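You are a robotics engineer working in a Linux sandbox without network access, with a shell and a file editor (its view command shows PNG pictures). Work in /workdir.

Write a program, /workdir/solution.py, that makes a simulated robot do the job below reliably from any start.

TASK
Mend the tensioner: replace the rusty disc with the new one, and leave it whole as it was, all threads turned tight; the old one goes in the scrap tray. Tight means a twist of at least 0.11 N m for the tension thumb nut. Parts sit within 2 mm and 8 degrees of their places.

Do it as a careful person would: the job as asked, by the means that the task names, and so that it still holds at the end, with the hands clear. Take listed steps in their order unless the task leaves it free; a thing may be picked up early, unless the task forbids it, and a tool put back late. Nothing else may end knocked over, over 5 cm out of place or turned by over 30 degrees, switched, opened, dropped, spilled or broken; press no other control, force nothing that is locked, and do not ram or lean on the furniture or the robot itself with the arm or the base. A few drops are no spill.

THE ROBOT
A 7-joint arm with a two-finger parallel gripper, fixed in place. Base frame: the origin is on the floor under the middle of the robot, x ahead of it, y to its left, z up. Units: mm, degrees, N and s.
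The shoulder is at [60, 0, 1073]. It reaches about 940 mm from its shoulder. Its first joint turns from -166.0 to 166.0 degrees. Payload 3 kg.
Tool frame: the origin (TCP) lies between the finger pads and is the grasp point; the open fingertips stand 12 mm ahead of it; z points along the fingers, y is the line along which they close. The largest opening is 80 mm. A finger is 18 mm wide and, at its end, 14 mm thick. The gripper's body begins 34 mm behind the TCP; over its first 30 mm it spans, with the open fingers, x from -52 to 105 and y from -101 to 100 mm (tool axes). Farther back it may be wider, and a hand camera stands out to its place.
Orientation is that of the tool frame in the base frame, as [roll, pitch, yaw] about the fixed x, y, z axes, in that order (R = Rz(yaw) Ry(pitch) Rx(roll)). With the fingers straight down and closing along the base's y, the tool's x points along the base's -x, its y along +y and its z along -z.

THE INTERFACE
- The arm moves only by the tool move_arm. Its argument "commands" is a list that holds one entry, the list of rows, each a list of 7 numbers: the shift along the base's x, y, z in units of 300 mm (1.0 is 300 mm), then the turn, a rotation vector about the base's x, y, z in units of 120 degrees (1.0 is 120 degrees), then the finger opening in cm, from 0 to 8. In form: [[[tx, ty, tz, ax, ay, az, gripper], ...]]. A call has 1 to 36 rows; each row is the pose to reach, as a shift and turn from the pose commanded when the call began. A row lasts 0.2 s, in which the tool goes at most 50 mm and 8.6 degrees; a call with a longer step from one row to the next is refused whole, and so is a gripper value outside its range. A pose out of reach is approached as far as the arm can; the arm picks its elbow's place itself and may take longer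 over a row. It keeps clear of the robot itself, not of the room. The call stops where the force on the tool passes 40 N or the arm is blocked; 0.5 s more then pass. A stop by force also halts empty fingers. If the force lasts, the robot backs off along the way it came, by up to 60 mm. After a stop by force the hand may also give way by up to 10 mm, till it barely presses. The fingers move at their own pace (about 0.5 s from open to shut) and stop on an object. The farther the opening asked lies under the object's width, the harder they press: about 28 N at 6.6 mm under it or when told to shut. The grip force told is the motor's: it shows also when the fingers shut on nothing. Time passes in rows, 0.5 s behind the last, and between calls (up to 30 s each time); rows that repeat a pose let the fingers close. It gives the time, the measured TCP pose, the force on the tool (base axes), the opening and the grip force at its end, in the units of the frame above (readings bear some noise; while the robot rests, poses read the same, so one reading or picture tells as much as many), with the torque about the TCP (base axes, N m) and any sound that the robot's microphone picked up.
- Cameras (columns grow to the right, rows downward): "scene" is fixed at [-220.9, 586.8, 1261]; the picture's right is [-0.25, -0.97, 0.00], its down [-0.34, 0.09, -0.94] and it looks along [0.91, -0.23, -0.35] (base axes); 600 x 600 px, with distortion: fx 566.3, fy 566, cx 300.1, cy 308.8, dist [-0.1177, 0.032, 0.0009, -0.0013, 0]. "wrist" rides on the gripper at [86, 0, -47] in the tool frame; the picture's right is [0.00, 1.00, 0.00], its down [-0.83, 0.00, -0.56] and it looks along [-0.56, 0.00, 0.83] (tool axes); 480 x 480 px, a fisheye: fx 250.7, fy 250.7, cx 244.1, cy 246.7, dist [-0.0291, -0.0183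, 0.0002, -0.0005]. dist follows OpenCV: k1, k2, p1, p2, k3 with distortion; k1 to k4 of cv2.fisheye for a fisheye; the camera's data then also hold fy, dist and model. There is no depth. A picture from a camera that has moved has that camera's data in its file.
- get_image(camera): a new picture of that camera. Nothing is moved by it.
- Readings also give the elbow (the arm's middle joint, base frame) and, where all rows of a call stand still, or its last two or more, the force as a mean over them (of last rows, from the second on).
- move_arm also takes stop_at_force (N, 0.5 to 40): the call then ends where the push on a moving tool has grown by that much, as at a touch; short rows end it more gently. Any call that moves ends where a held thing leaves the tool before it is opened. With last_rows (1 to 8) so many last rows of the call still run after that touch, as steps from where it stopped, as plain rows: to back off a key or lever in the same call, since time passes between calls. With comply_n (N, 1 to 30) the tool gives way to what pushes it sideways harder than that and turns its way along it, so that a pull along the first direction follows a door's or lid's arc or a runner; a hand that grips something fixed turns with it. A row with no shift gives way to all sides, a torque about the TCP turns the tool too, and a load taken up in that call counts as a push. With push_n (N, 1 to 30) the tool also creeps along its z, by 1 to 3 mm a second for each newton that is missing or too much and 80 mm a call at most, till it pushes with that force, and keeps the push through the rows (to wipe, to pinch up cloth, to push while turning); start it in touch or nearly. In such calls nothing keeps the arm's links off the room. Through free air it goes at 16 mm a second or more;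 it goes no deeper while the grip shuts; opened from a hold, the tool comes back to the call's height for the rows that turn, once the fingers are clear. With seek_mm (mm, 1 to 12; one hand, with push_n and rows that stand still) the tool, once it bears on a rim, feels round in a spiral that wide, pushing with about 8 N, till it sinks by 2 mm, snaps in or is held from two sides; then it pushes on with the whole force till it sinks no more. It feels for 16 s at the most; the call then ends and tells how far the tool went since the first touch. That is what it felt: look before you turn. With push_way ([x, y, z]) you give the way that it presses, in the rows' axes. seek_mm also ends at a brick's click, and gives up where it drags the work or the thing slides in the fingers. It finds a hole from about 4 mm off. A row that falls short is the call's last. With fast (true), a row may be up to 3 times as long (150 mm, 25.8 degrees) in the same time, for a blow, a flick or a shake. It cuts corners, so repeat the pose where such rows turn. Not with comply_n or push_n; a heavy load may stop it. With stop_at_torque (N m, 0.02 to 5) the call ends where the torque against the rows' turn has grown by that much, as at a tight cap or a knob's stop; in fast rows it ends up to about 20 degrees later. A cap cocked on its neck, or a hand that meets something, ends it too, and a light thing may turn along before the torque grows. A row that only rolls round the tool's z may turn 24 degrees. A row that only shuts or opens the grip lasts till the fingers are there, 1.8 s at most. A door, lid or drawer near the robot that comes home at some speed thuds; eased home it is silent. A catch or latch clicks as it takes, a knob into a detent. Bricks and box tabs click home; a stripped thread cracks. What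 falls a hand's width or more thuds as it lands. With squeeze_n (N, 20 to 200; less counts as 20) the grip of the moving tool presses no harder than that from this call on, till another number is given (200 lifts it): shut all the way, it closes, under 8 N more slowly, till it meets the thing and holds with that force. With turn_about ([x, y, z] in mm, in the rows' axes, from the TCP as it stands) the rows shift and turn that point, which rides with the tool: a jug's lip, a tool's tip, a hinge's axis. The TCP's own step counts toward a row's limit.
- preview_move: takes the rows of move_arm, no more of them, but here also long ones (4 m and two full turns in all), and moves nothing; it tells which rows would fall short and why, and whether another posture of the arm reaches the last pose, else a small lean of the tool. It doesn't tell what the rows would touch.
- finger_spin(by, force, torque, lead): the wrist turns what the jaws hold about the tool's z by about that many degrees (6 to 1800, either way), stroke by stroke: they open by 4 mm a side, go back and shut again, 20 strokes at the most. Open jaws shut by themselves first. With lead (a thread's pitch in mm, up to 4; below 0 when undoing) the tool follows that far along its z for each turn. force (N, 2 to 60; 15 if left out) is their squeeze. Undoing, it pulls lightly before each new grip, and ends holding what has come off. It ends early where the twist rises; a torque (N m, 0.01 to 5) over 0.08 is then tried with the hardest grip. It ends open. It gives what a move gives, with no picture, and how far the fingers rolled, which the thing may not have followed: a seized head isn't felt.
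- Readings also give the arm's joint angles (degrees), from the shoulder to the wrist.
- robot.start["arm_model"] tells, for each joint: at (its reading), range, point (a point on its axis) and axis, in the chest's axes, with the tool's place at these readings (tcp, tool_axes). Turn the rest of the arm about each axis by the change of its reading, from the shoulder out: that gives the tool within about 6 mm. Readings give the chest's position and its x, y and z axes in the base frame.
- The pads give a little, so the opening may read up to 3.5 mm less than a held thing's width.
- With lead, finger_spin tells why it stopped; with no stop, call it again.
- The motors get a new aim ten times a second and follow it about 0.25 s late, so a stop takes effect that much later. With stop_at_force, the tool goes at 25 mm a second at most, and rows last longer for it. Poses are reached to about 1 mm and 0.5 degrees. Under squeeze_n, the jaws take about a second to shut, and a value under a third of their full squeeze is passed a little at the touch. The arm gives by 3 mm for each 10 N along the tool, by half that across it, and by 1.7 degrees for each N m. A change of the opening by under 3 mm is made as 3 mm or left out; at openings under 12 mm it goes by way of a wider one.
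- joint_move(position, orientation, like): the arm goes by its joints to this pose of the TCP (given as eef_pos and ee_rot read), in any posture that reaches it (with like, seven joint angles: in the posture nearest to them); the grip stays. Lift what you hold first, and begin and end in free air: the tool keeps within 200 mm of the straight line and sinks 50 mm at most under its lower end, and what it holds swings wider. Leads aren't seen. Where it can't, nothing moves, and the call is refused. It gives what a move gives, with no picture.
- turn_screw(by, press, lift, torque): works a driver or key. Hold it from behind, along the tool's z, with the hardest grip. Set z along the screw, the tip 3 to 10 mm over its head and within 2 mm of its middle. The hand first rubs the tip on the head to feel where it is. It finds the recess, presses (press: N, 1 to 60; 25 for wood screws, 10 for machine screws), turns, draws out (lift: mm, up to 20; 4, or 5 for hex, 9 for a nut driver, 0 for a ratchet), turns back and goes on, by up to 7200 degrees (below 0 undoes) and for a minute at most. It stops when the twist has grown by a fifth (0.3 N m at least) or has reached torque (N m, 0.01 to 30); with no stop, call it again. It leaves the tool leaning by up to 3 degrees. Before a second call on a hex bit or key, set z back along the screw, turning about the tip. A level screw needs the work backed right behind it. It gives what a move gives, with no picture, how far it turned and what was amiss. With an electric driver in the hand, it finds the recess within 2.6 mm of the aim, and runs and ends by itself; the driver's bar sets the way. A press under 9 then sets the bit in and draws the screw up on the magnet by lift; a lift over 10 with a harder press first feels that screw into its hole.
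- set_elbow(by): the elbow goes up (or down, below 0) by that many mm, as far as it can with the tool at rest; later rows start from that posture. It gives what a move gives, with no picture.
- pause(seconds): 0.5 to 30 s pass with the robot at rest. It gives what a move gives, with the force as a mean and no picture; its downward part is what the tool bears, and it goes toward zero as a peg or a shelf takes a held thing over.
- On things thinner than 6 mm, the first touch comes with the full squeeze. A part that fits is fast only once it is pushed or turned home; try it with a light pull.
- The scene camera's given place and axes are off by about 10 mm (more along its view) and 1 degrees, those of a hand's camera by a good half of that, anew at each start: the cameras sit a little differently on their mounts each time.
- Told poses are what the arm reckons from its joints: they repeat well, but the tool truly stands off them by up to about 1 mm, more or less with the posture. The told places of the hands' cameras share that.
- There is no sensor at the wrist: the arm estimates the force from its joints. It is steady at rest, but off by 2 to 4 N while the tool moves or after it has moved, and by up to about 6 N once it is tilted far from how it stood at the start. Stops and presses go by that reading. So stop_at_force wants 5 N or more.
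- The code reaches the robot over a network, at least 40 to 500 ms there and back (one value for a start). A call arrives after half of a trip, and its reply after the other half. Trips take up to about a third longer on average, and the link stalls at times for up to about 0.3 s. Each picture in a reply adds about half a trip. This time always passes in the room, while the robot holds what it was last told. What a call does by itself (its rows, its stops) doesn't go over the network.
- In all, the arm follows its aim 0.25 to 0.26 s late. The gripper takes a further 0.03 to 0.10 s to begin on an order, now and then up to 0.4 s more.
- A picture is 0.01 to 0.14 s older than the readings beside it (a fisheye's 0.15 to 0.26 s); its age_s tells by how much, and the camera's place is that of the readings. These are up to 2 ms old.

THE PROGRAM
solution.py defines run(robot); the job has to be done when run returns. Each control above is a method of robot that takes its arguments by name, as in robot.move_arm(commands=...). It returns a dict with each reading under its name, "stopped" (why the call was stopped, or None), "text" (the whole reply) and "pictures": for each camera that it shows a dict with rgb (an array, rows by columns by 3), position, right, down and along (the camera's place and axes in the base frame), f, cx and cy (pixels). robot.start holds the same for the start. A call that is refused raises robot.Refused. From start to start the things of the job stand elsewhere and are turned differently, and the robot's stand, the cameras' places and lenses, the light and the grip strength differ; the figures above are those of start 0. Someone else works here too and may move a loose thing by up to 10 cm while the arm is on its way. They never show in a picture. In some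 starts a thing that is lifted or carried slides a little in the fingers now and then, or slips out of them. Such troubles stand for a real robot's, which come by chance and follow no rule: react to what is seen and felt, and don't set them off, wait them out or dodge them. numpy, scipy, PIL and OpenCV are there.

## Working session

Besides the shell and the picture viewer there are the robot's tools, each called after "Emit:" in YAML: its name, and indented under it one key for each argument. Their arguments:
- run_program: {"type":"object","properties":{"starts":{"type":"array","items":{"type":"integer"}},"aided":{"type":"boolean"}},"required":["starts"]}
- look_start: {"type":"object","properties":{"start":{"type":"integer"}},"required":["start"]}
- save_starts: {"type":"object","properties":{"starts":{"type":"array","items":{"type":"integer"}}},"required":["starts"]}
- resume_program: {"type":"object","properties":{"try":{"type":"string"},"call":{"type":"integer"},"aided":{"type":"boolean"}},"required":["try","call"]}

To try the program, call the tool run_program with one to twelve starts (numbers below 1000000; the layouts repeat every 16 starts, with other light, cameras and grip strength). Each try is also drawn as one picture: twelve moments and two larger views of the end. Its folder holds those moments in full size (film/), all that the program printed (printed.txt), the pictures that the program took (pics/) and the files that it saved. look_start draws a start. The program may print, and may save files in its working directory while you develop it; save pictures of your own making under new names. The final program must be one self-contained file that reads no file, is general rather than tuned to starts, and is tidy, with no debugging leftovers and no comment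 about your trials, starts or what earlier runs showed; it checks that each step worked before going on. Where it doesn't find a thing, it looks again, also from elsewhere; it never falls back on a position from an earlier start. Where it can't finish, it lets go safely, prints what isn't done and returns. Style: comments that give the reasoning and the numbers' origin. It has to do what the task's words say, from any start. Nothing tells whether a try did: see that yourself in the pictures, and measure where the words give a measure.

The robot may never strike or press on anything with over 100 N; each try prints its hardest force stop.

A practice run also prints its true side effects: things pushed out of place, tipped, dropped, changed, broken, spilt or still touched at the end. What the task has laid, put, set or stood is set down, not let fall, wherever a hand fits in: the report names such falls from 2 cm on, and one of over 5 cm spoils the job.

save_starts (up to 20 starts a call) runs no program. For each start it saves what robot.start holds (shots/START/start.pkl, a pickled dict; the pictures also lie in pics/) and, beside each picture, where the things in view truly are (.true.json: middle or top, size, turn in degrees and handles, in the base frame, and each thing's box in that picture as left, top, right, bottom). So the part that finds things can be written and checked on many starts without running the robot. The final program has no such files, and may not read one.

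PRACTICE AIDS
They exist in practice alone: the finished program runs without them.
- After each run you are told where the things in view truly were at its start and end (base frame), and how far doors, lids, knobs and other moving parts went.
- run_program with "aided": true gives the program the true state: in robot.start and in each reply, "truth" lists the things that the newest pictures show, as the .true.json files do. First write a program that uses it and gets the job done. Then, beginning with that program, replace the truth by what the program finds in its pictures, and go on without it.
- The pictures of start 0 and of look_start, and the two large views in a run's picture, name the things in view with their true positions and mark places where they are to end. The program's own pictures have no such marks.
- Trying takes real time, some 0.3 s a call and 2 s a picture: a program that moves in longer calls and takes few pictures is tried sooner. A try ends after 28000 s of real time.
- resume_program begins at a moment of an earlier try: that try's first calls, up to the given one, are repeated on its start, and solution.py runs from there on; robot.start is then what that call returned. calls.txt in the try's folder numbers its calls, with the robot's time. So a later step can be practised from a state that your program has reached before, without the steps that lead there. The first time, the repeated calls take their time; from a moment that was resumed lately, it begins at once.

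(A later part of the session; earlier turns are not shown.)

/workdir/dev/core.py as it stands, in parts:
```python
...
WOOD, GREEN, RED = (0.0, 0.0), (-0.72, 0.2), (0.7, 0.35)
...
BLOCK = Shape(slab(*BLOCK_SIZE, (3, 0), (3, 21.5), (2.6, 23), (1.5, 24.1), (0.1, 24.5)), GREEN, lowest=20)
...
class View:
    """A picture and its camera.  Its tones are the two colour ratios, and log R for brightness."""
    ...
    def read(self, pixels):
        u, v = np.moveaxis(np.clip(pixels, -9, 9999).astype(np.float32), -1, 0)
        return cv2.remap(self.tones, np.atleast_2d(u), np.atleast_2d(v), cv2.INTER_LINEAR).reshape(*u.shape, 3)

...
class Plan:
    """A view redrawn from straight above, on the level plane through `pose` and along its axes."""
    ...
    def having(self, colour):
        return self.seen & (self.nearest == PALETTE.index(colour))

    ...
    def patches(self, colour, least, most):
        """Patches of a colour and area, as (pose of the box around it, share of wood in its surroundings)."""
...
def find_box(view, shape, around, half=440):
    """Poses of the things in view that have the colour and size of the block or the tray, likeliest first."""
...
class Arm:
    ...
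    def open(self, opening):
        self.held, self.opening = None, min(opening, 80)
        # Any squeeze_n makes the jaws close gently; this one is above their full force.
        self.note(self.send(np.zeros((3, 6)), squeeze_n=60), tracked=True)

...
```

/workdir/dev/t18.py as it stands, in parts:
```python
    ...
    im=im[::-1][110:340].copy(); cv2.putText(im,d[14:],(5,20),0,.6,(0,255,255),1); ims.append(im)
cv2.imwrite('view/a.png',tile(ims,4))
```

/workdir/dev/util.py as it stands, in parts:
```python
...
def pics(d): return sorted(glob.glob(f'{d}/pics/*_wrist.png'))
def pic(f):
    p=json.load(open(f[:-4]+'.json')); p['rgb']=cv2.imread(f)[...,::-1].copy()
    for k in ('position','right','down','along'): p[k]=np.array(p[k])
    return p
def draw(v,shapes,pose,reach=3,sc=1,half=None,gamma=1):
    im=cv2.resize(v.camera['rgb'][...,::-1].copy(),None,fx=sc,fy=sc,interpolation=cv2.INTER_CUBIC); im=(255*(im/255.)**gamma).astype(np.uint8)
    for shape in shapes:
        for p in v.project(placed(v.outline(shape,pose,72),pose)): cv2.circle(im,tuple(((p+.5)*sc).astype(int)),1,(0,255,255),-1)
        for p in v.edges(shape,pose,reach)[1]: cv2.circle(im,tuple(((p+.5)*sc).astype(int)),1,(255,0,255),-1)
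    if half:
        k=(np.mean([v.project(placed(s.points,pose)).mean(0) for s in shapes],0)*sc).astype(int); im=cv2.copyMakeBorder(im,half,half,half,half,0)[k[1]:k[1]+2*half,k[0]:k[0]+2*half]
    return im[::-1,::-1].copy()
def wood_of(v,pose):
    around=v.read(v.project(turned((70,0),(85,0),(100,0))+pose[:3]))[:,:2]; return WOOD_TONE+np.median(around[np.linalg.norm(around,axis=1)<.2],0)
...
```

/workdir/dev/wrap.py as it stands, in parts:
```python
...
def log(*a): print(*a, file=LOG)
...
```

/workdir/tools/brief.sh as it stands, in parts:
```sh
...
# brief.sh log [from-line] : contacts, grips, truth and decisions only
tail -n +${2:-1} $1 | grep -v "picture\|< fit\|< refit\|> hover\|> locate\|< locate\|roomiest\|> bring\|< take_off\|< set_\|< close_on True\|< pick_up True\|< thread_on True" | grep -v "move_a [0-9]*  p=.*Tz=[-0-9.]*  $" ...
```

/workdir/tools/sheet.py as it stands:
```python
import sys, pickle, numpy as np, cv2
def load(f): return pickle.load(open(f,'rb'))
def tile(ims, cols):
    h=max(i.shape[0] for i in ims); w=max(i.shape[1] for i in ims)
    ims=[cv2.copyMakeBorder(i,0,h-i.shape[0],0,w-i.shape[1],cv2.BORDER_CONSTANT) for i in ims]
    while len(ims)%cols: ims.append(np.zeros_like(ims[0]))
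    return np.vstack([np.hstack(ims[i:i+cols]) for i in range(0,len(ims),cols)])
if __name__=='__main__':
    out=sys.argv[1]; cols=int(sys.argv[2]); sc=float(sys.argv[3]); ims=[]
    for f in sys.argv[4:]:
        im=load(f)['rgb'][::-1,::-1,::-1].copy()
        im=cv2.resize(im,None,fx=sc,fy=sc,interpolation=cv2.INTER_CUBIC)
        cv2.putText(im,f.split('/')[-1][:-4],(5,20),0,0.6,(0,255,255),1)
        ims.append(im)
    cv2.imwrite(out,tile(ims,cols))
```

```bash
cd /workdir; grep "^    #" runs/018_start22/log.txt | tail -7 | cut -c1-220; for s in 24 19 28 16 26 30 20 21 23 29 25; do echo "== $s"; python3 - <<E
import re
L=open('runs/018_start$s/log.txt').read().split('\n')
b=[l for l in L if 'T block' in l or 'T rusty' in l][0]; bx,by=map(float,re.search(r'\[ *([\d.]+) +([\d.]+)',b).groups())
for i,l in enumerate(L):
    if 'DROP' in l:
        name=l.split('near')[0].split()[-1]; name={'disc':'disc|new|rusty'}.get(name,name)
        nxt=[]
        for x in L[i+1:]:
            if 'DROP' in x or 'close_on True' in x: break
            m=re.search(r'T (%s)2? \[ *([\d.]+) +([\d.]+) +([\d.]+)\] (.*)'%name,x)
            if m: nxt.append('%s (%d,%d,%d) %s'%(m[1],float(m[2])-bx,float(m[3])-by,float(m[4])-820,m[5]))
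        print('  ',i,l.strip()[5:],'->',nxt[-2:])
E
done
```

```text
    #8 t=14.2 move_a 25  p=[440.3, 578.5, 1030.0] r=[-179.8, -0.1, 34.8] w=80.0 F=[-0.5, -0.4, 1.1] Tz=0.06  
    #10 picture 3
    #11 t=17.0 move_a 4  p=[434.7, 576.5, 960.1] r=[-179.8, -0.1, 34.6] w=80.0 F=[0.0, 0.2, 1.8] Tz=0.05  
    #13 picture 4
    #14 t=24.8 move_a 36  p=[-163.3, 255.7, 960.5] r=[-180.0, -0.1, 34.6] w=80.0 F=[0.7, 0.1, 1.6] Tz=0.08  
    #15 t=26.0 move_a 3 {'squeeze_n': 60} p=[-163.2, 255.7, 960.5] r=[180.0, -0.1, 34.1] w=80.0 F=[1.2, -0.1, 1.2] Tz=0.03  
    #16 t=27.4 move_a 4  p=[-163.2, 255.5, 1039.4] r=[180.0, -0.1, 34.1] w=80.0 F=[-0.5, 1.3, 1.2] Tz=0.17  
== 24
   133 thumb nut near [ -0.9   0.2 130.7] -> ['nut (-1,0,109) yaw 166.0 tilt 0']
   535 rusty disc near [  0.1   0.1 102.2] -> ['rusty (-1,0,64) yaw -44.0 tilt 180']
== 19
   144 thumb nut near [-63.6 -63.3  73.7] -> ['nut (-64,-64,7) yaw -46.0 tilt 0']
   291 good disc near [ -56.8 -126.8  140. ] -> ['disc (-53,-119,2) yaw -45.0 tilt 0']
   356 good disc near [ -52.9 -118.4  140. ] -> ['disc (-53,-121,2) yaw -45.0 tilt 0']
== 28
   326 rusty disc near [  0.   -0.  102.1] -> ['rusty (0,0,64) yaw -43.0 tilt 180']
   511 washer near [  0.    0.  127.1] -> ['washer (0,0,75) yaw -45.0 tilt 0']
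== 16
   257 good disc near [-176.6   -8.   123.3] -> ['disc (-176,-10,2) yaw -45.0 tilt 0', 'disc (-218,22,2) yaw -42.0 tilt 0']
== 26
   225 spring near [-219.    22.8  106.7] -> ['spring (-218,23,9) yaw -45.0 tilt 0']
   329 good disc near [ -0.   -0.2 140. ] -> ['disc (0,0,69) yaw -48.0 tilt 0']
   702 spring near [-73.    7.5 140. ] -> ['spring (-84,9,10) yaw -45.0 tilt 0']
   795 thumb nut near [  0.   0. 140.] -> ['nut (-34,-7,33) yaw -97.0 tilt 180']
== 30
   205 spring near [  0.2  -0.1 130.3] -> ['spring (0,0,87) yaw -45.0 tilt 0']
   260 washer near [  0.   -0.1 112.5] -> ['washer (-1,0,75) yaw -45.0 tilt 0']
   279 washer near [-120.   -34.9  140. ] -> ['washer (-109,-33,3) yaw -43.0 tilt 0']
   348 good disc near [-26.7 -47.6 140.1] -> []
== 20
   257 good disc near [ -62.5 -111.4  140. ] -> ['disc (-55,-102,2) yaw -46.0 tilt 0']
   356 rusty disc near [ 88.5 -78.2 140. ] -> ['rusty (115,-192,2) yaw 135.0 tilt 0']
== 21
   178 spring near [-102.7  -30.3  140. ] -> ['spring (-50,44,9) yaw 137.0 tilt 100', 'spring (-67,47,8) yaw -119.0 tilt 101']
== 23
   260 good disc near [-176.5    6.2   73.5] -> ['disc (-175,5,2) yaw -45.0 tilt 0']
   463 good disc near [ 0.  0. 83.] -> ['disc (0,0,69) yaw -45.0 tilt 0', 'disc (0,0,69) yaw -45.0 tilt 0']
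== 29
   133 thumb nut near [ -0.9   0.2 140. ] -> ['nut (3,3,110) yaw 163.0 tilt 37']
   202 spring near [  -7.4 -106.4   90. ] -> ['spring (-1,-136,10) yaw 36.0 tilt 93', 'spring (-5,-136,8) yaw 116.0 tilt 101']
== 25
```

```bash
cd /workdir; sed -n '/picture 3/,/#14/p' runs/018_start22/log.txt | sed 's/ \[0. 0. 0. 0. 0. 0.\]//' | cut -c1-110; cat > dev/t19.py <<'E'
from util import *
d='runs/018_start22'; P=pics(d); ims=[]
v=View(pic(P[1])); pose=np.array([435,576,820,135.]); w=wood_of(v,pose)
for n in (3,4):
    v=View(pic(P[n]),w); r=find_box(v,BLOCK,pose); print(r)
    pl=Plan(v,np.r_[pose[:2],844.5,0],440,3.); print(pl.patches(GREEN,100,1e6))
    ims+=[draw(v,[BLOCK],r[0]),cv2.resize((pl.having(GREEN)*255).astype(np.uint8),(480,480))[...,None].repeat(3,2)]
cv2.imwrite('view/a.png',np.hstack(ims))
E
export OMP_NUM_THREADS=1 OPENBLAS_NUM_THREADS=1; python3 dev/t19.py | sed 's/np.float64//g'
```

```text
    #10 picture 3
  < fit ([428.2 576.4 800.8 134.5] 0.86)
  < fit ([428.2 576.4 800.8 134.4] 0.86)
  < fit ([428.2 576.4 800.8 134.5] 0.86)
  < fit ([428.2 576.3 800.9 134.6] 0.86)
    #11 t=17.0 move_a 4  p=[434.7, 576.5, 960.1] r=[-179.8, -0.1, 34.6] w=80.0 F=[0.0, 0.2, 1.8] Tz=0.05  
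    #13 picture 4
  < fit ([428.6 575.3 801.5 134.7] 0.84)
  < fit ([-21687.3  -8765.2 -30780.4     66.9] 0.16)
  < fit ([428.7 575.4 801.4 134.7] 0.84)
  < fit ([-645037.3 -273131.3 -924360.4     -45.8] 0.94)
    #14 t=24.8 move_a 36  p=[-163.3, 255.7, 960.5] r=[-180.0, -0.1, 34.6] w=80.0 F=[0.7, 0.1, 1.6] Tz=0.08  
[array([435.25, 580.75, 820.  , 135.  ])]
[(array([435.25, 580.75, 844.5 , 135.  ]), (0.8539325842696629))]
[array([438.25, 582.25, 820.  , 135.  ])]
[(array([438.25, 582.25, 844.5 , 135.  ]), (0.8757440476190477))]
```

View /workdir/view/a.png

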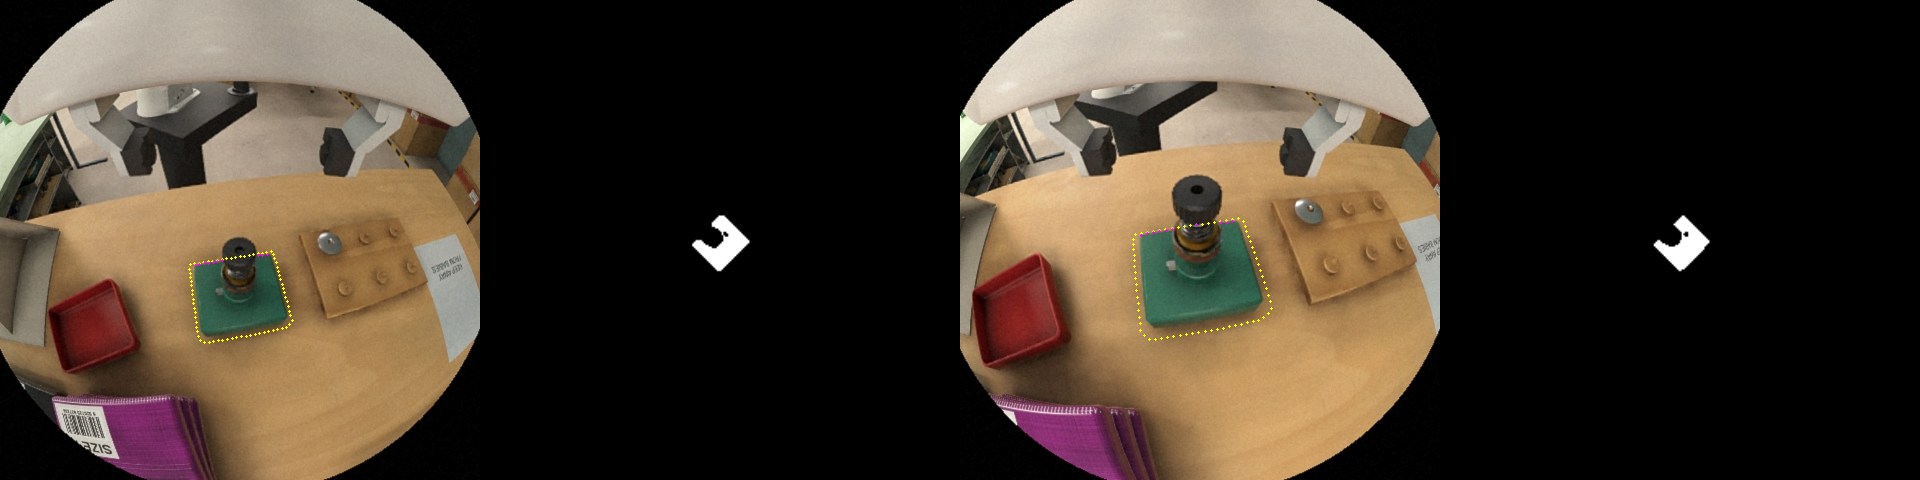

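```bash
cd /workdir; ls; ls dev runs | head -100; wc -l dev/core.py
```

```text
dev
pics
runs
shots
solution.py
start0
tools
view
dev:
build.sh
cal.pkl
cal.py
cal2.pkl
core.py
core_017.py
ed.py
exp_cal.py
old_aided_solution.py
t1.py
t10.py
t11.py
t12.py
t13.py
t14.py
t15.py
t16.py
t17.py
t18.py
t19.py
t2.py
t3.py
t4.py
t5.py
t6.py
t7.py
t8.py
t9.py
util.py
v0.py
wrap.py
x_drop.py

runs:
002_start0
003_start0
004_start0
005_start0
006_start0
007_start0
008_start0
009_start0
010_start0
011_start0
012_start0
013_start10
013_start3
013_start5
013_start8
014_start1
014_start11
014_start12
014_start13
014_start14
014_start15
014_start2
014_start4
014_start5
014_start6
014_start7
014_start9
015_start10
015_start14
015_start5
015_start7
016_start10
016_start20
016_start26
016_start42
017_start16
017_start17
017_start18
017_start19
017_start22
017_start24
017_start25
017_start27
017_start28
017_start31
017_start5
017_start7
018_start16
018_start19
018_start20
018_start21
018_start22
018_start23
018_start24
018_start25
018_start26
018_start28
018_start29
018_start30
1001 dev/core.py
```

```bash
cd /workdir; sed -n 1,420p dev/core.py
```

```text
"""Mend the thread tensioner: swap its rusty disc for the new one.

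From the foot up, the post carries the rusty disc, a good disc, the release
washer, the spring and the thumb nut.  The nut is spun off, the good parts are
set aside on the bench, the rusty disc is laid in the scrap tray, and the stack
is rebuilt on the new disc and tightened.

Things are found by fitting their outlines to the hand camera's pictures.  That
camera's mount is off by up to 15 mm, so it is first calibrated on the tensioner.
Units: mm, degrees, N.  A pose is (x, y, z of the thing's foot, yaw).
"""
from dataclasses import dataclass

import cv2
import numpy as np
from scipy.ndimage import distance_transform_edt, gaussian_filter1d
from scipy.optimize import least_squares
from scipy.spatial import ConvexHull
from scipy.spatial.transform import Rotation

UP = np.array([0.0, 0.0, 1.0])

# The robot, from its description.
SHOULDER = np.array([60.0, 0.0, 1073.0])
FINGERTIP = 12.0                # ahead of the TCP
PALM = 34.0                     # behind the TCP
# The hand's underside in tool axes, as flats of (x from, x to, half width, distance behind the TCP):
# palm, upper body, the box on its back, the camera, its strut, the wrist.
HAND = [(-20, 20, 101, PALM), (-32, 32, 101, 70), (-52, -31, 18, 35),
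        (68, 106, 15, 30), (20, 68, 6, 60), (-52, 62, 70, 107)]
TOUCH = 7.0                     # N; the force estimate wanders by up to 5 N

# Heights above the bench, measured on the tensioner and its surroundings.
BENCH = 820.0                   # above the floor; nominal, until the nut has been touched
POST_TIP = 107.0
NUT_TOP = 111.0
THREAD_START = 102.0            # the nut's foot, where its thread takes hold
PITCH = 1.0
TRAY_FLOOR = 4.0
LEVELS = np.array([0.0, 12.0, 20.0, 24.5])  # bench, pegboard, a peg's collar, the block's base
CRUISE = 140.0                  # for the TCP: a held part clears the post by 15 mm
SURVEY = 335.0                  # for the TCP: the fingers clear the standing leaflet by 55 mm
BLOCK_SIZE, TRAY_INSIDE = np.array([90.0, 80.0]), np.array([101.0, 81.0])

# Colours as (log R/G, log B/G), which shade leaves alone.  All but the first are
# differences from the bench's wood, so a camera's colour cast drops out, too.
WOOD_TONE = np.array([0.25, -0.37])
WOOD, GREEN, RED = (0.0, 0.0), (-0.72, 0.2), (0.7, 0.35)
GREY, YELLOW, RUST = (-0.23, 0.34), (0.0, -0.6), (0.3, 0.02)
PALETTE = [WOOD, GREEN, RED, GREY, YELLOW, RUST]
BLEED = 1.2                     # pixels that a colour edge shifts by, per unit of log brightness across it

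PLAY = 12.0                     # how much wider than a part the jaws open to go around it
TRIES = 4


class Stuck(Exception):
    """The job can't go on."""


class Slipped(Exception):
    """The part has left the jaws."""


class Blocked(Stuck):
    """The arm has met something on its way, or the end of its reach."""


# ---------------------------------------------------------------- shapes

def unit(vectors):
    return vectors / np.maximum(np.linalg.norm(vectors, axis=-1, keepdims=True), 1e-9)


def apart(a, b):
    """Distance as seen from above."""
    return np.linalg.norm(a[..., :2] - b[..., :2], axis=-1)


def wrapped(angle, period=360.0):
    return (angle + period / 2) % period - period / 2


def spun(points, yaw):
    c, s = np.cos(np.radians(yaw)), np.sin(np.radians(yaw))
    return points @ np.array([[c, s, 0], [-s, c, 0], [0, 0, 1]])


def placed(points, pose):
    return spun(points, pose[3]) + pose[:3]


def outside(points, pose, size):
    """How far points lie outside a rectangle; below zero inside it."""
    return (np.abs(spun(points[..., :3] - pose[:3], -pose[3])[..., :2]) - size / 2).max(-1)


def turned(*profile):
    """Points of a round thing, from pairs of radius and height."""
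    a = np.linspace(0, 2 * np.pi, 48, endpoint=False)
    return np.concatenate([np.c_[r * np.cos(a), r * np.sin(a), np.full(48, z)] for r, z in profile])


def slab(length, width, *profile):
    """Points of a box with round corners, from pairs of corner radius and height."""
    points = turned(*profile)
    core = np.array([length, width, 0]) / 2 - max(r for r, _ in profile) * (1 - UP)
    return points + np.sign(spun(points, 1)) * core


@dataclass(eq=False)
class Shape:
    """How a convex thing looks."""
    points: np.ndarray
    colour: tuple
    dark: float = 0.0           # how much its being darker than its surroundings counts
    lowest: float = -np.inf     # its outline is too faint to use below this height


@dataclass(eq=False)
class Part:
    name: str
    shape: Shape
    width: float                # as the jaws read it
    seat: float                 # its foot in the stack, above the bench
    bite: float                 # fingertips above its foot, so that they miss the part below


BLOCK = Shape(slab(*BLOCK_SIZE, (3, 0), (3, 21.5), (2.6, 23), (1.5, 24.1), (0.1, 24.5)), GREEN, lowest=20)
TRAY = Shape(slab(109, 89, (5.3, 2), (7, 22)), RED)
DOME_UP = turned((16.1, 1.5), (9, 5))

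NUT = Part('thumb nut', Shape(turned((12.7, 3), (12.7, 13.3), (11, 15)), GREY, 0.6), 24.4, 96, 1.5)
SPRING = Part('spring', Shape(turned((9.5, 0), (9.5, 1.5), (5.7, 18)), GREY, 0.2), 18.5, 78, 1.0)
WASHER = Part('washer', Shape(turned((12.1, 0), (12.1, 6)), YELLOW), 22.4, 72, 1.0)
DISC = Part('good disc', Shape(turned((16.3, 5)), GREY), 29.6, 67, 0.7)
RUSTY = Part('rusty disc', Shape(DOME_UP, RUST, 0.3), 29.6, 62, -0.3)
NEW = Part('new disc', Shape(DOME_UP, GREY), 29.6, 62, -0.3)
NUT_ON_POST = Shape(NUT.shape.points + NUT.seat * UP, GREY, 0.6)
TENSIONER = [BLOCK, NUT_ON_POST]


# ---------------------------------------------------------------- seeing

class View:
    """A picture and its camera.  Its tones are the two colour ratios, and log R for brightness."""

    def __init__(self, picture, wood=WOOD_TONE, mount=np.zeros(6)):
        self.camera = picture
        smooth = cv2.GaussianBlur(picture['rgb'].astype(np.float32), (0, 0), 0.6)
        r, g, b = cv2.split(np.log(smooth + 6))     # the offset keeps the grain of black areas down
        self.tones = np.dstack([r - g - wood[0], b - g - wood[1], r]).astype(np.float32)
        self.fisheye = picture.get('model') == 'fisheye'
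        self.remount(mount)

    def remount(self, mount):
        """Correct the told place by a shift and a turn in the camera's own axes."""
        told = np.array([self.camera[axis] for axis in ('right', 'down', 'along')])
        self.eye = self.camera['position'] + mount[:3] @ told
        self.axes = cv2.Rodrigues(np.radians(mount[3:]))[0] @ told

    def project(self, points):
        camera, k = self.camera, self.camera['dist']
        x, y, z = np.moveaxis((points - self.eye) @ self.axes.T, -1, 0)
        off_axis = np.maximum(np.hypot(x, y), 1e-9)
        if self.fisheye:
            angle = np.arctan2(off_axis, z)
            scale = angle * np.polyval([k[3], k[2], k[1], k[0], 1], angle ** 2) / off_axis
        else:                   # only for rough searches, so the tangential terms don't matter
            slope = off_axis / np.maximum(z, 1e-3)
            scale = slope * np.polyval([k[1], k[0], 1], np.minimum(slope, 1) ** 2) / off_axis
        return np.stack([camera['f'] * x * scale + camera['cx'], camera['fy'] * y * scale + camera['cy']], -1)

    def read(self, pixels):
        u, v = np.moveaxis(np.clip(pixels, -9, 9999).astype(np.float32), -1, 0)
        return cv2.remap(self.tones, np.atleast_2d(u), np.atleast_2d(v), cv2.INTER_LINEAR).reshape(*u.shape, 3)

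    def shows(self, pixels):
        inside = np.all((pixels >= 0) & (pixels <= np.array(self.tones.shape[1::-1]) - 1), axis=-1)
        if self.fisheye:        # the lens's circle ends at 1 rad, and the hand fills the picture's lower end
            ray = (pixels - [self.camera['cx'], self.camera['cy']]) / self.camera['f']
            inside &= (np.linalg.norm(ray, axis=-1) < 1) & (ray[..., 1] < 0.17)
        return inside

    def outline(self, shape, pose, count):
        """Evenly spread points of the shape that lie on its outline from here."""
        rays = placed(shape.points, pose) - self.eye
        ahead = unit(rays.mean(0))
        across = unit(np.cross(ahead, self.axes[1]))
        flat = np.c_[rays @ across, rays @ np.cross(ahead, across)] / (rays @ ahead)[:, None]
        corners = ConvexHull(flat).vertices
        loop = np.r_[corners, corners[0]]
        run = np.r_[0, np.cumsum(np.linalg.norm(np.diff(flat[loop], axis=0), axis=1))]
        stations = np.linspace(0, run[-1], count, endpoint=False)
        return np.stack([np.interp(stations, run, c) for c in shape.points[loop].T], -1)

    def edges(self, shape, pose, reach):
        """Search `reach` pixels across the outline for the step from the shape's colour to what is behind it.

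        Returns the outline's points, the pixels found, the outward normals, and how many points were tried.
        """
        points = self.outline(shape, pose, 72)
        pixels = self.project(placed(points, pose))
        normals = unit(np.roll(pixels, -1, 0) - np.roll(pixels, 1, 0))[:, ::-1] * [1, -1]
        normals *= np.sign(np.sum(normals * (pixels - pixels.mean(0))))
        offsets = np.arange(-reach - 2, reach + 2.1, 0.2)
        profiles = self.read(pixels[:, None] + offsets[:, None] * normals[:, None])
        behind = profiles[:, -6:, :2].mean(1)
        contrast = unit(np.c_[shape.colour - behind, np.full(len(points), -shape.dark)])
        likeness = np.einsum('nsk,nk->ns', profiles, contrast)
        fall = -5 * gaussian_filter1d(likeness, 3, axis=1, order=1)[:, 10:-10]      # per pixel
        steepest = fall.argmax(1)
        tried = points[:, 2] > shape.lowest
        # True edges fall by 0.1 to 0.3 a pixel, the grain of the picture by under 0.04.
        good = tried & (fall.max(1) > 0.05) & (steepest > 0) & (steepest < fall.shape[1] - 1)
        # In a blurred edge the brighter side's colour prevails, and eats into the darker side.
        light = profiles @ [-0.5, 0, 1]
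        step = np.take_along_axis(light[:, 20:] - light[:, :-20], steepest[:, None], 1)
        found = pixels + (offsets[10 + steepest, None] + BLEED * (1 - shape.dark) * step) * normals
        return points[good], found[good], normals[good], tried.sum()


def fit(views, shapes, pose, loose, mount=None, reaches=(9, 5, 2.5)):
    """Move the shapes' common pose till their outlines lie on the edges in all views.

    `loose` marks the pose's entries that may change.  Given a `mount`, the camera's is fitted as well.
    Returns the pose, the mount and the share of the outline that matches in the worst view.
    """
    state = np.r_[pose, np.zeros(6) if mount is None else mount]
    free = np.r_[loose, [mount is not None] * 6].astype(bool)

    def misses(matches):
        return [np.sum((view.project(placed(points, state[:4])) - found) * normals, 1)
                for view, points, found, normals, _ in matches]

    def residuals(values, matches):
        state[free] = values
        if mount is not None:
            for view in views:
                view.remount(state[4:])
        # The mount's usual error, 10 mm and 1 degree, holds what the views leave open.
        return np.concatenate(misses(matches) + [state[4:7] / 20, state[7:] / 2])

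    for reach in reaches:
        residuals(state[free], [])
        matches = [(view, *view.edges(shape, state[:4], reach)) for view in views for shape in shapes]
        best = least_squares(residuals, state[free], loss='cauchy', f_scale=reach / 4, max_nfev=12, args=(matches,))
        residuals(best.x, [])
    shares = [np.sum(np.abs(miss) < 1.2) / max(match[4], 1) for miss, match in zip(misses(matches), matches)]
    return state[:4], state[4:], np.reshape(shares, (len(views), -1)).mean(1).min()


class Plan:
    """A view redrawn from straight above, on the level plane through `pose` and along its axes."""

    def __init__(self, view, pose, half=440, cell=2.0):
        self.pose, self.half, self.cell = np.array(pose), half, cell
        x, y = np.meshgrid(*[np.arange(-half, half + cell / 2, cell)] * 2)
        self.points = placed(np.dstack([x, y, 0 * x]), self.pose)
        pixels = view.project(self.points)
        self.seen = view.shows(pixels)
        self.tones = view.read(pixels)[..., :2]
        self.nearest = np.linalg.norm(self.tones[:, :, None] - np.array(PALETTE), axis=-1).argmin(-1)

    def having(self, colour):
        return self.seen & (self.nearest == PALETTE.index(colour))

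    def morphed(self, mask, operation, size):
        kernel = np.ones((2 * int(size / self.cell / 2) + 1,) * 2, np.uint8)
        return cv2.morphologyEx(mask.astype(np.uint8), operation, kernel) > 0

    def patches(self, colour, least, most):
        """Patches of a colour and area, as (pose of the box around it, share of wood in its surroundings)."""
        mask = self.morphed(self.having(colour), cv2.MORPH_OPEN, 6)     # drops the fringes between other colours
        count, labels, stats, _ = cv2.connectedComponentsWithStats(mask.astype(np.uint8))
        found = []
        for label in range(1, count):
            if least < stats[label, cv2.CC_STAT_AREA] * self.cell ** 2 < most:
                patch = labels == label
                middle, sides, yaw = cv2.minAreaRect(self.points[patch][:, :2].astype(np.float32))
                around = self.morphed(patch, cv2.MORPH_DILATE, 50) & ~patch
                pose = np.r_[middle, self.pose[2], yaw + 90 * (sides[1] > sides[0])]
                found.append((pose, self.having(WOOD)[around].mean()))
        return found

    def gaps(self, mask):
        """Distance to the mask, below zero inside it."""
        return (distance_transform_edt(~mask) - distance_transform_edt(mask)) * self.cell

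    def value(self, layer, points):
        cells = (spun(points - self.pose[:3], -self.pose[3])[..., :2] + self.half) / self.cell
        cells = np.clip(np.round(cells).astype(int), 0, len(layer) - 1)
        return layer[cells[..., 1], cells[..., 0]]

    def bare(self):
        """Plain bench.  The pegboard is wooden, too, but 0.1 deeper in colour."""
        tones = cv2.GaussianBlur(self.tones, (0, 0), 4 / self.cell)
        return self.having(WOOD) & (tones @ [0.5, -0.87] < 0.055)

    def bench(self):
        """All behind the bench's front edge, which is the wood's longest border towards the robot."""
        wood = self.morphed(self.seen & (np.linalg.norm(self.tones, axis=-1) < 0.1), cv2.MORPH_OPEN, 20)
        _, labels, stats, _ = cv2.connectedComponentsWithStats(wood.astype(np.uint8))
        wood = self.points[labels == 1 + stats[1:, cv2.CC_STAT_AREA].argmax()][:, :2].astype(np.float32)
        corners = cv2.approxPolyDP(cv2.convexHull(wood), 5, True)[:, 0]
        outward = (np.roll(corners, -1, 0) - corners)[:, ::-1] * [1, -1]
        front = np.argmax(outward @ (SHOULDER - self.pose[:3])[:2])
        return (self.points[..., :2] - corners[front]) @ outward[front] < 0

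    def tall(self, tray):
        """What the hand must stay away from: big things on the bench but block and tray."""
        low = self.having(WOOD) | (self.having(GREEN) & (apart(self.points, self.pose) < 90))
        low |= self.having(RED) & (outside(self.points, tray, TRAY_INSIDE) < 16)
        return self.morphed(self.seen & self.bench() & ~low, cv2.MORPH_OPEN, 50)


def find_box(view, shape, around, half=440):
    """Poses of the things in view that have the colour and size of the block or the tray, likeliest first."""
    top = shape.points[:, 2].max()
    plan = Plan(view, np.r_[around[:2], around[2] + top, 0], half, 3.0)
    area = np.prod(np.ptp(shape.points[:, :2], axis=0))
    patches = sorted(plan.patches(shape.colour, 0.4 * area, 3.5 * area), key=lambda patch: -patch[1])
    # The leaflet's drawings of the block have white paper around them, not wood.
    return [pose - np.r_[top * UP, 0] for pose, wood in patches if wood > 0.2]


def sight_box(view, shapes, around, any_height=False, yaw=None):
    """The pose of the block or the tray, wherever it shows, or None.  Further shapes stand on the first."""
    loose = [1, 1, any_height, 1]
    for rough in find_box(view, shapes[0], around):
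        # The rough outline doesn't tell the long side from the short one, and a wide search may catch a neighbour.
        poses = [fit([view], shapes[:1], np.r_[rough[:3], guess], loose, reaches=(reach, reach / 2, 4))[0]
                 for guess in ([rough[3], rough[3] + 90] if yaw is None else [yaw]) for reach in (14, 6)]
        pose, _, match = max((fit([view], shapes, pose, loose, reaches=(6, 4, 2.5)) for pose in poses),
                             key=lambda result: result[2])
        if match > 0.5:
            return pose
    return None


def rough_mount(views, sightings):
    """The block's pose and the camera's mount, as far as its shift goes.

    Each view alone puts the block off by that shift, which turns with the hand.
    """
    rows = np.concatenate([np.c_[np.eye(3, 2), -view.axes.T] for view in views])
    seen = np.concatenate([pose[:3] - BENCH * UP for pose in sightings])
    found = np.linalg.lstsq(rows, seen, rcond=0.05)[0]
    return np.r_[found[:2], BENCH, sightings[-1][3]], np.r_[found[2:], 0, 0, 0]


def shows_hollow(view, pose):
    """Whether a disc lies hollow side up: hub and rim then make rings (0.65 and more, the dome under 0.3)."""
    rings = turned(*[(radius, 4) for radius in np.arange(5.5, 13, 0.5)]).reshape(-1, 48, 3)
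    brightness = view.read(view.project(rings + pose[:3]))[..., 2]
    return np.median(np.abs(np.diff(brightness, 2, axis=0)).sum(0)) > 0.45


# ---------------------------------------------------------------- moving

def pointing_down(yaw):
    """At yaw 0 the tool's x, the camera's side, lies along the base's x."""
    return Rotation.from_euler('xz', [180, yaw], degrees=True)


def reach_at(height):
    """Radius that the TCP reaches, fingers down: the wrist, 207 above and 88 behind it, reaches 719."""
    return 88 + np.sqrt(719 ** 2 - (height + 207 - SHOULDER[2]) ** 2) - 4


def within_reach(point):
    shrink = min(1, reach_at(point[2]) / apart(point, SHOULDER))
    return np.r_[SHOULDER[:2] + shrink * (point - SHOULDER)[:2], point[2]]


def hand_points(opening):
    """Points at most 10 mm apart on the hand's underside, in tool axes."""
    flats = [(x0, x1, -half, half, -behind) for x0, x1, half, behind in HAND]
    for side in 1, -1:          # a finger is 18 wide and 14 thick at its tip, and thicker farther up
        flats += [(-9, 9, side * opening / 2, side * (opening / 2 + thick), z) for thick, z in ((14, 12), (24, -12))]
    return np.array([(x, y, z) for x0, x1, y0, y1, z in flats
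                     for x in np.linspace(x0, x1, int(abs(x1 - x0) / 10) + 2)
                     for y in np.linspace(y0, y1, int(abs(y1 - y0) / 10) + 2)])


class Arm:
    """Moves to absolute poses, and notices when a held part is gone."""

    def __init__(self, robot):
        self.robot = robot
        self.wrist_range = robot.start['arm_model']['range'][6]
        self.opening = min(robot.start['gripper_width'], 80)
        self.held = None
        self.note(robot.start)

    def note(self, reply, tracked=False):
        """Take in a reply; tells whether the tool is at its `aim`, the commanded pose that rows count from."""
        self.reply = reply
        self.position = np.array(reply['eef_pos'], float)
        self.yaw = reply['ee_rot'][2]
        self.width = reply['gripper_width']
        facing = Rotation.from_euler('xyz', reply['ee_rot'], degrees=True)
        arrived = tracked and not reply['stopped']
        if arrived:
            shift, turn = self.position - self.aim, facing * self.facing.inv()
            arrived = np.linalg.norm(shift) < 3.5 and np.degrees(turn.magnitude()) < 2.5
        if arrived:             # the aim isn't told; readings, good to 1 mm, just keep it from drifting
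            self.aim, self.facing = self.aim + 0.2 * shift, turn ** 0.2 * self.facing
        else:                   # a call that ends early leaves the aim where the tool is
            self.aim, self.facing = self.position, facing
        if self.held and self.width < self.opening + 1.5:
            self.held = None
            raise Slipped
        return arrived

    def send(self, rows, **options):
        rows = [[*map(float, row), self.opening / 10] for row in rows]
        return self.robot.move_arm(commands=[rows], **options)

    def turn_to(self, yaw):
```

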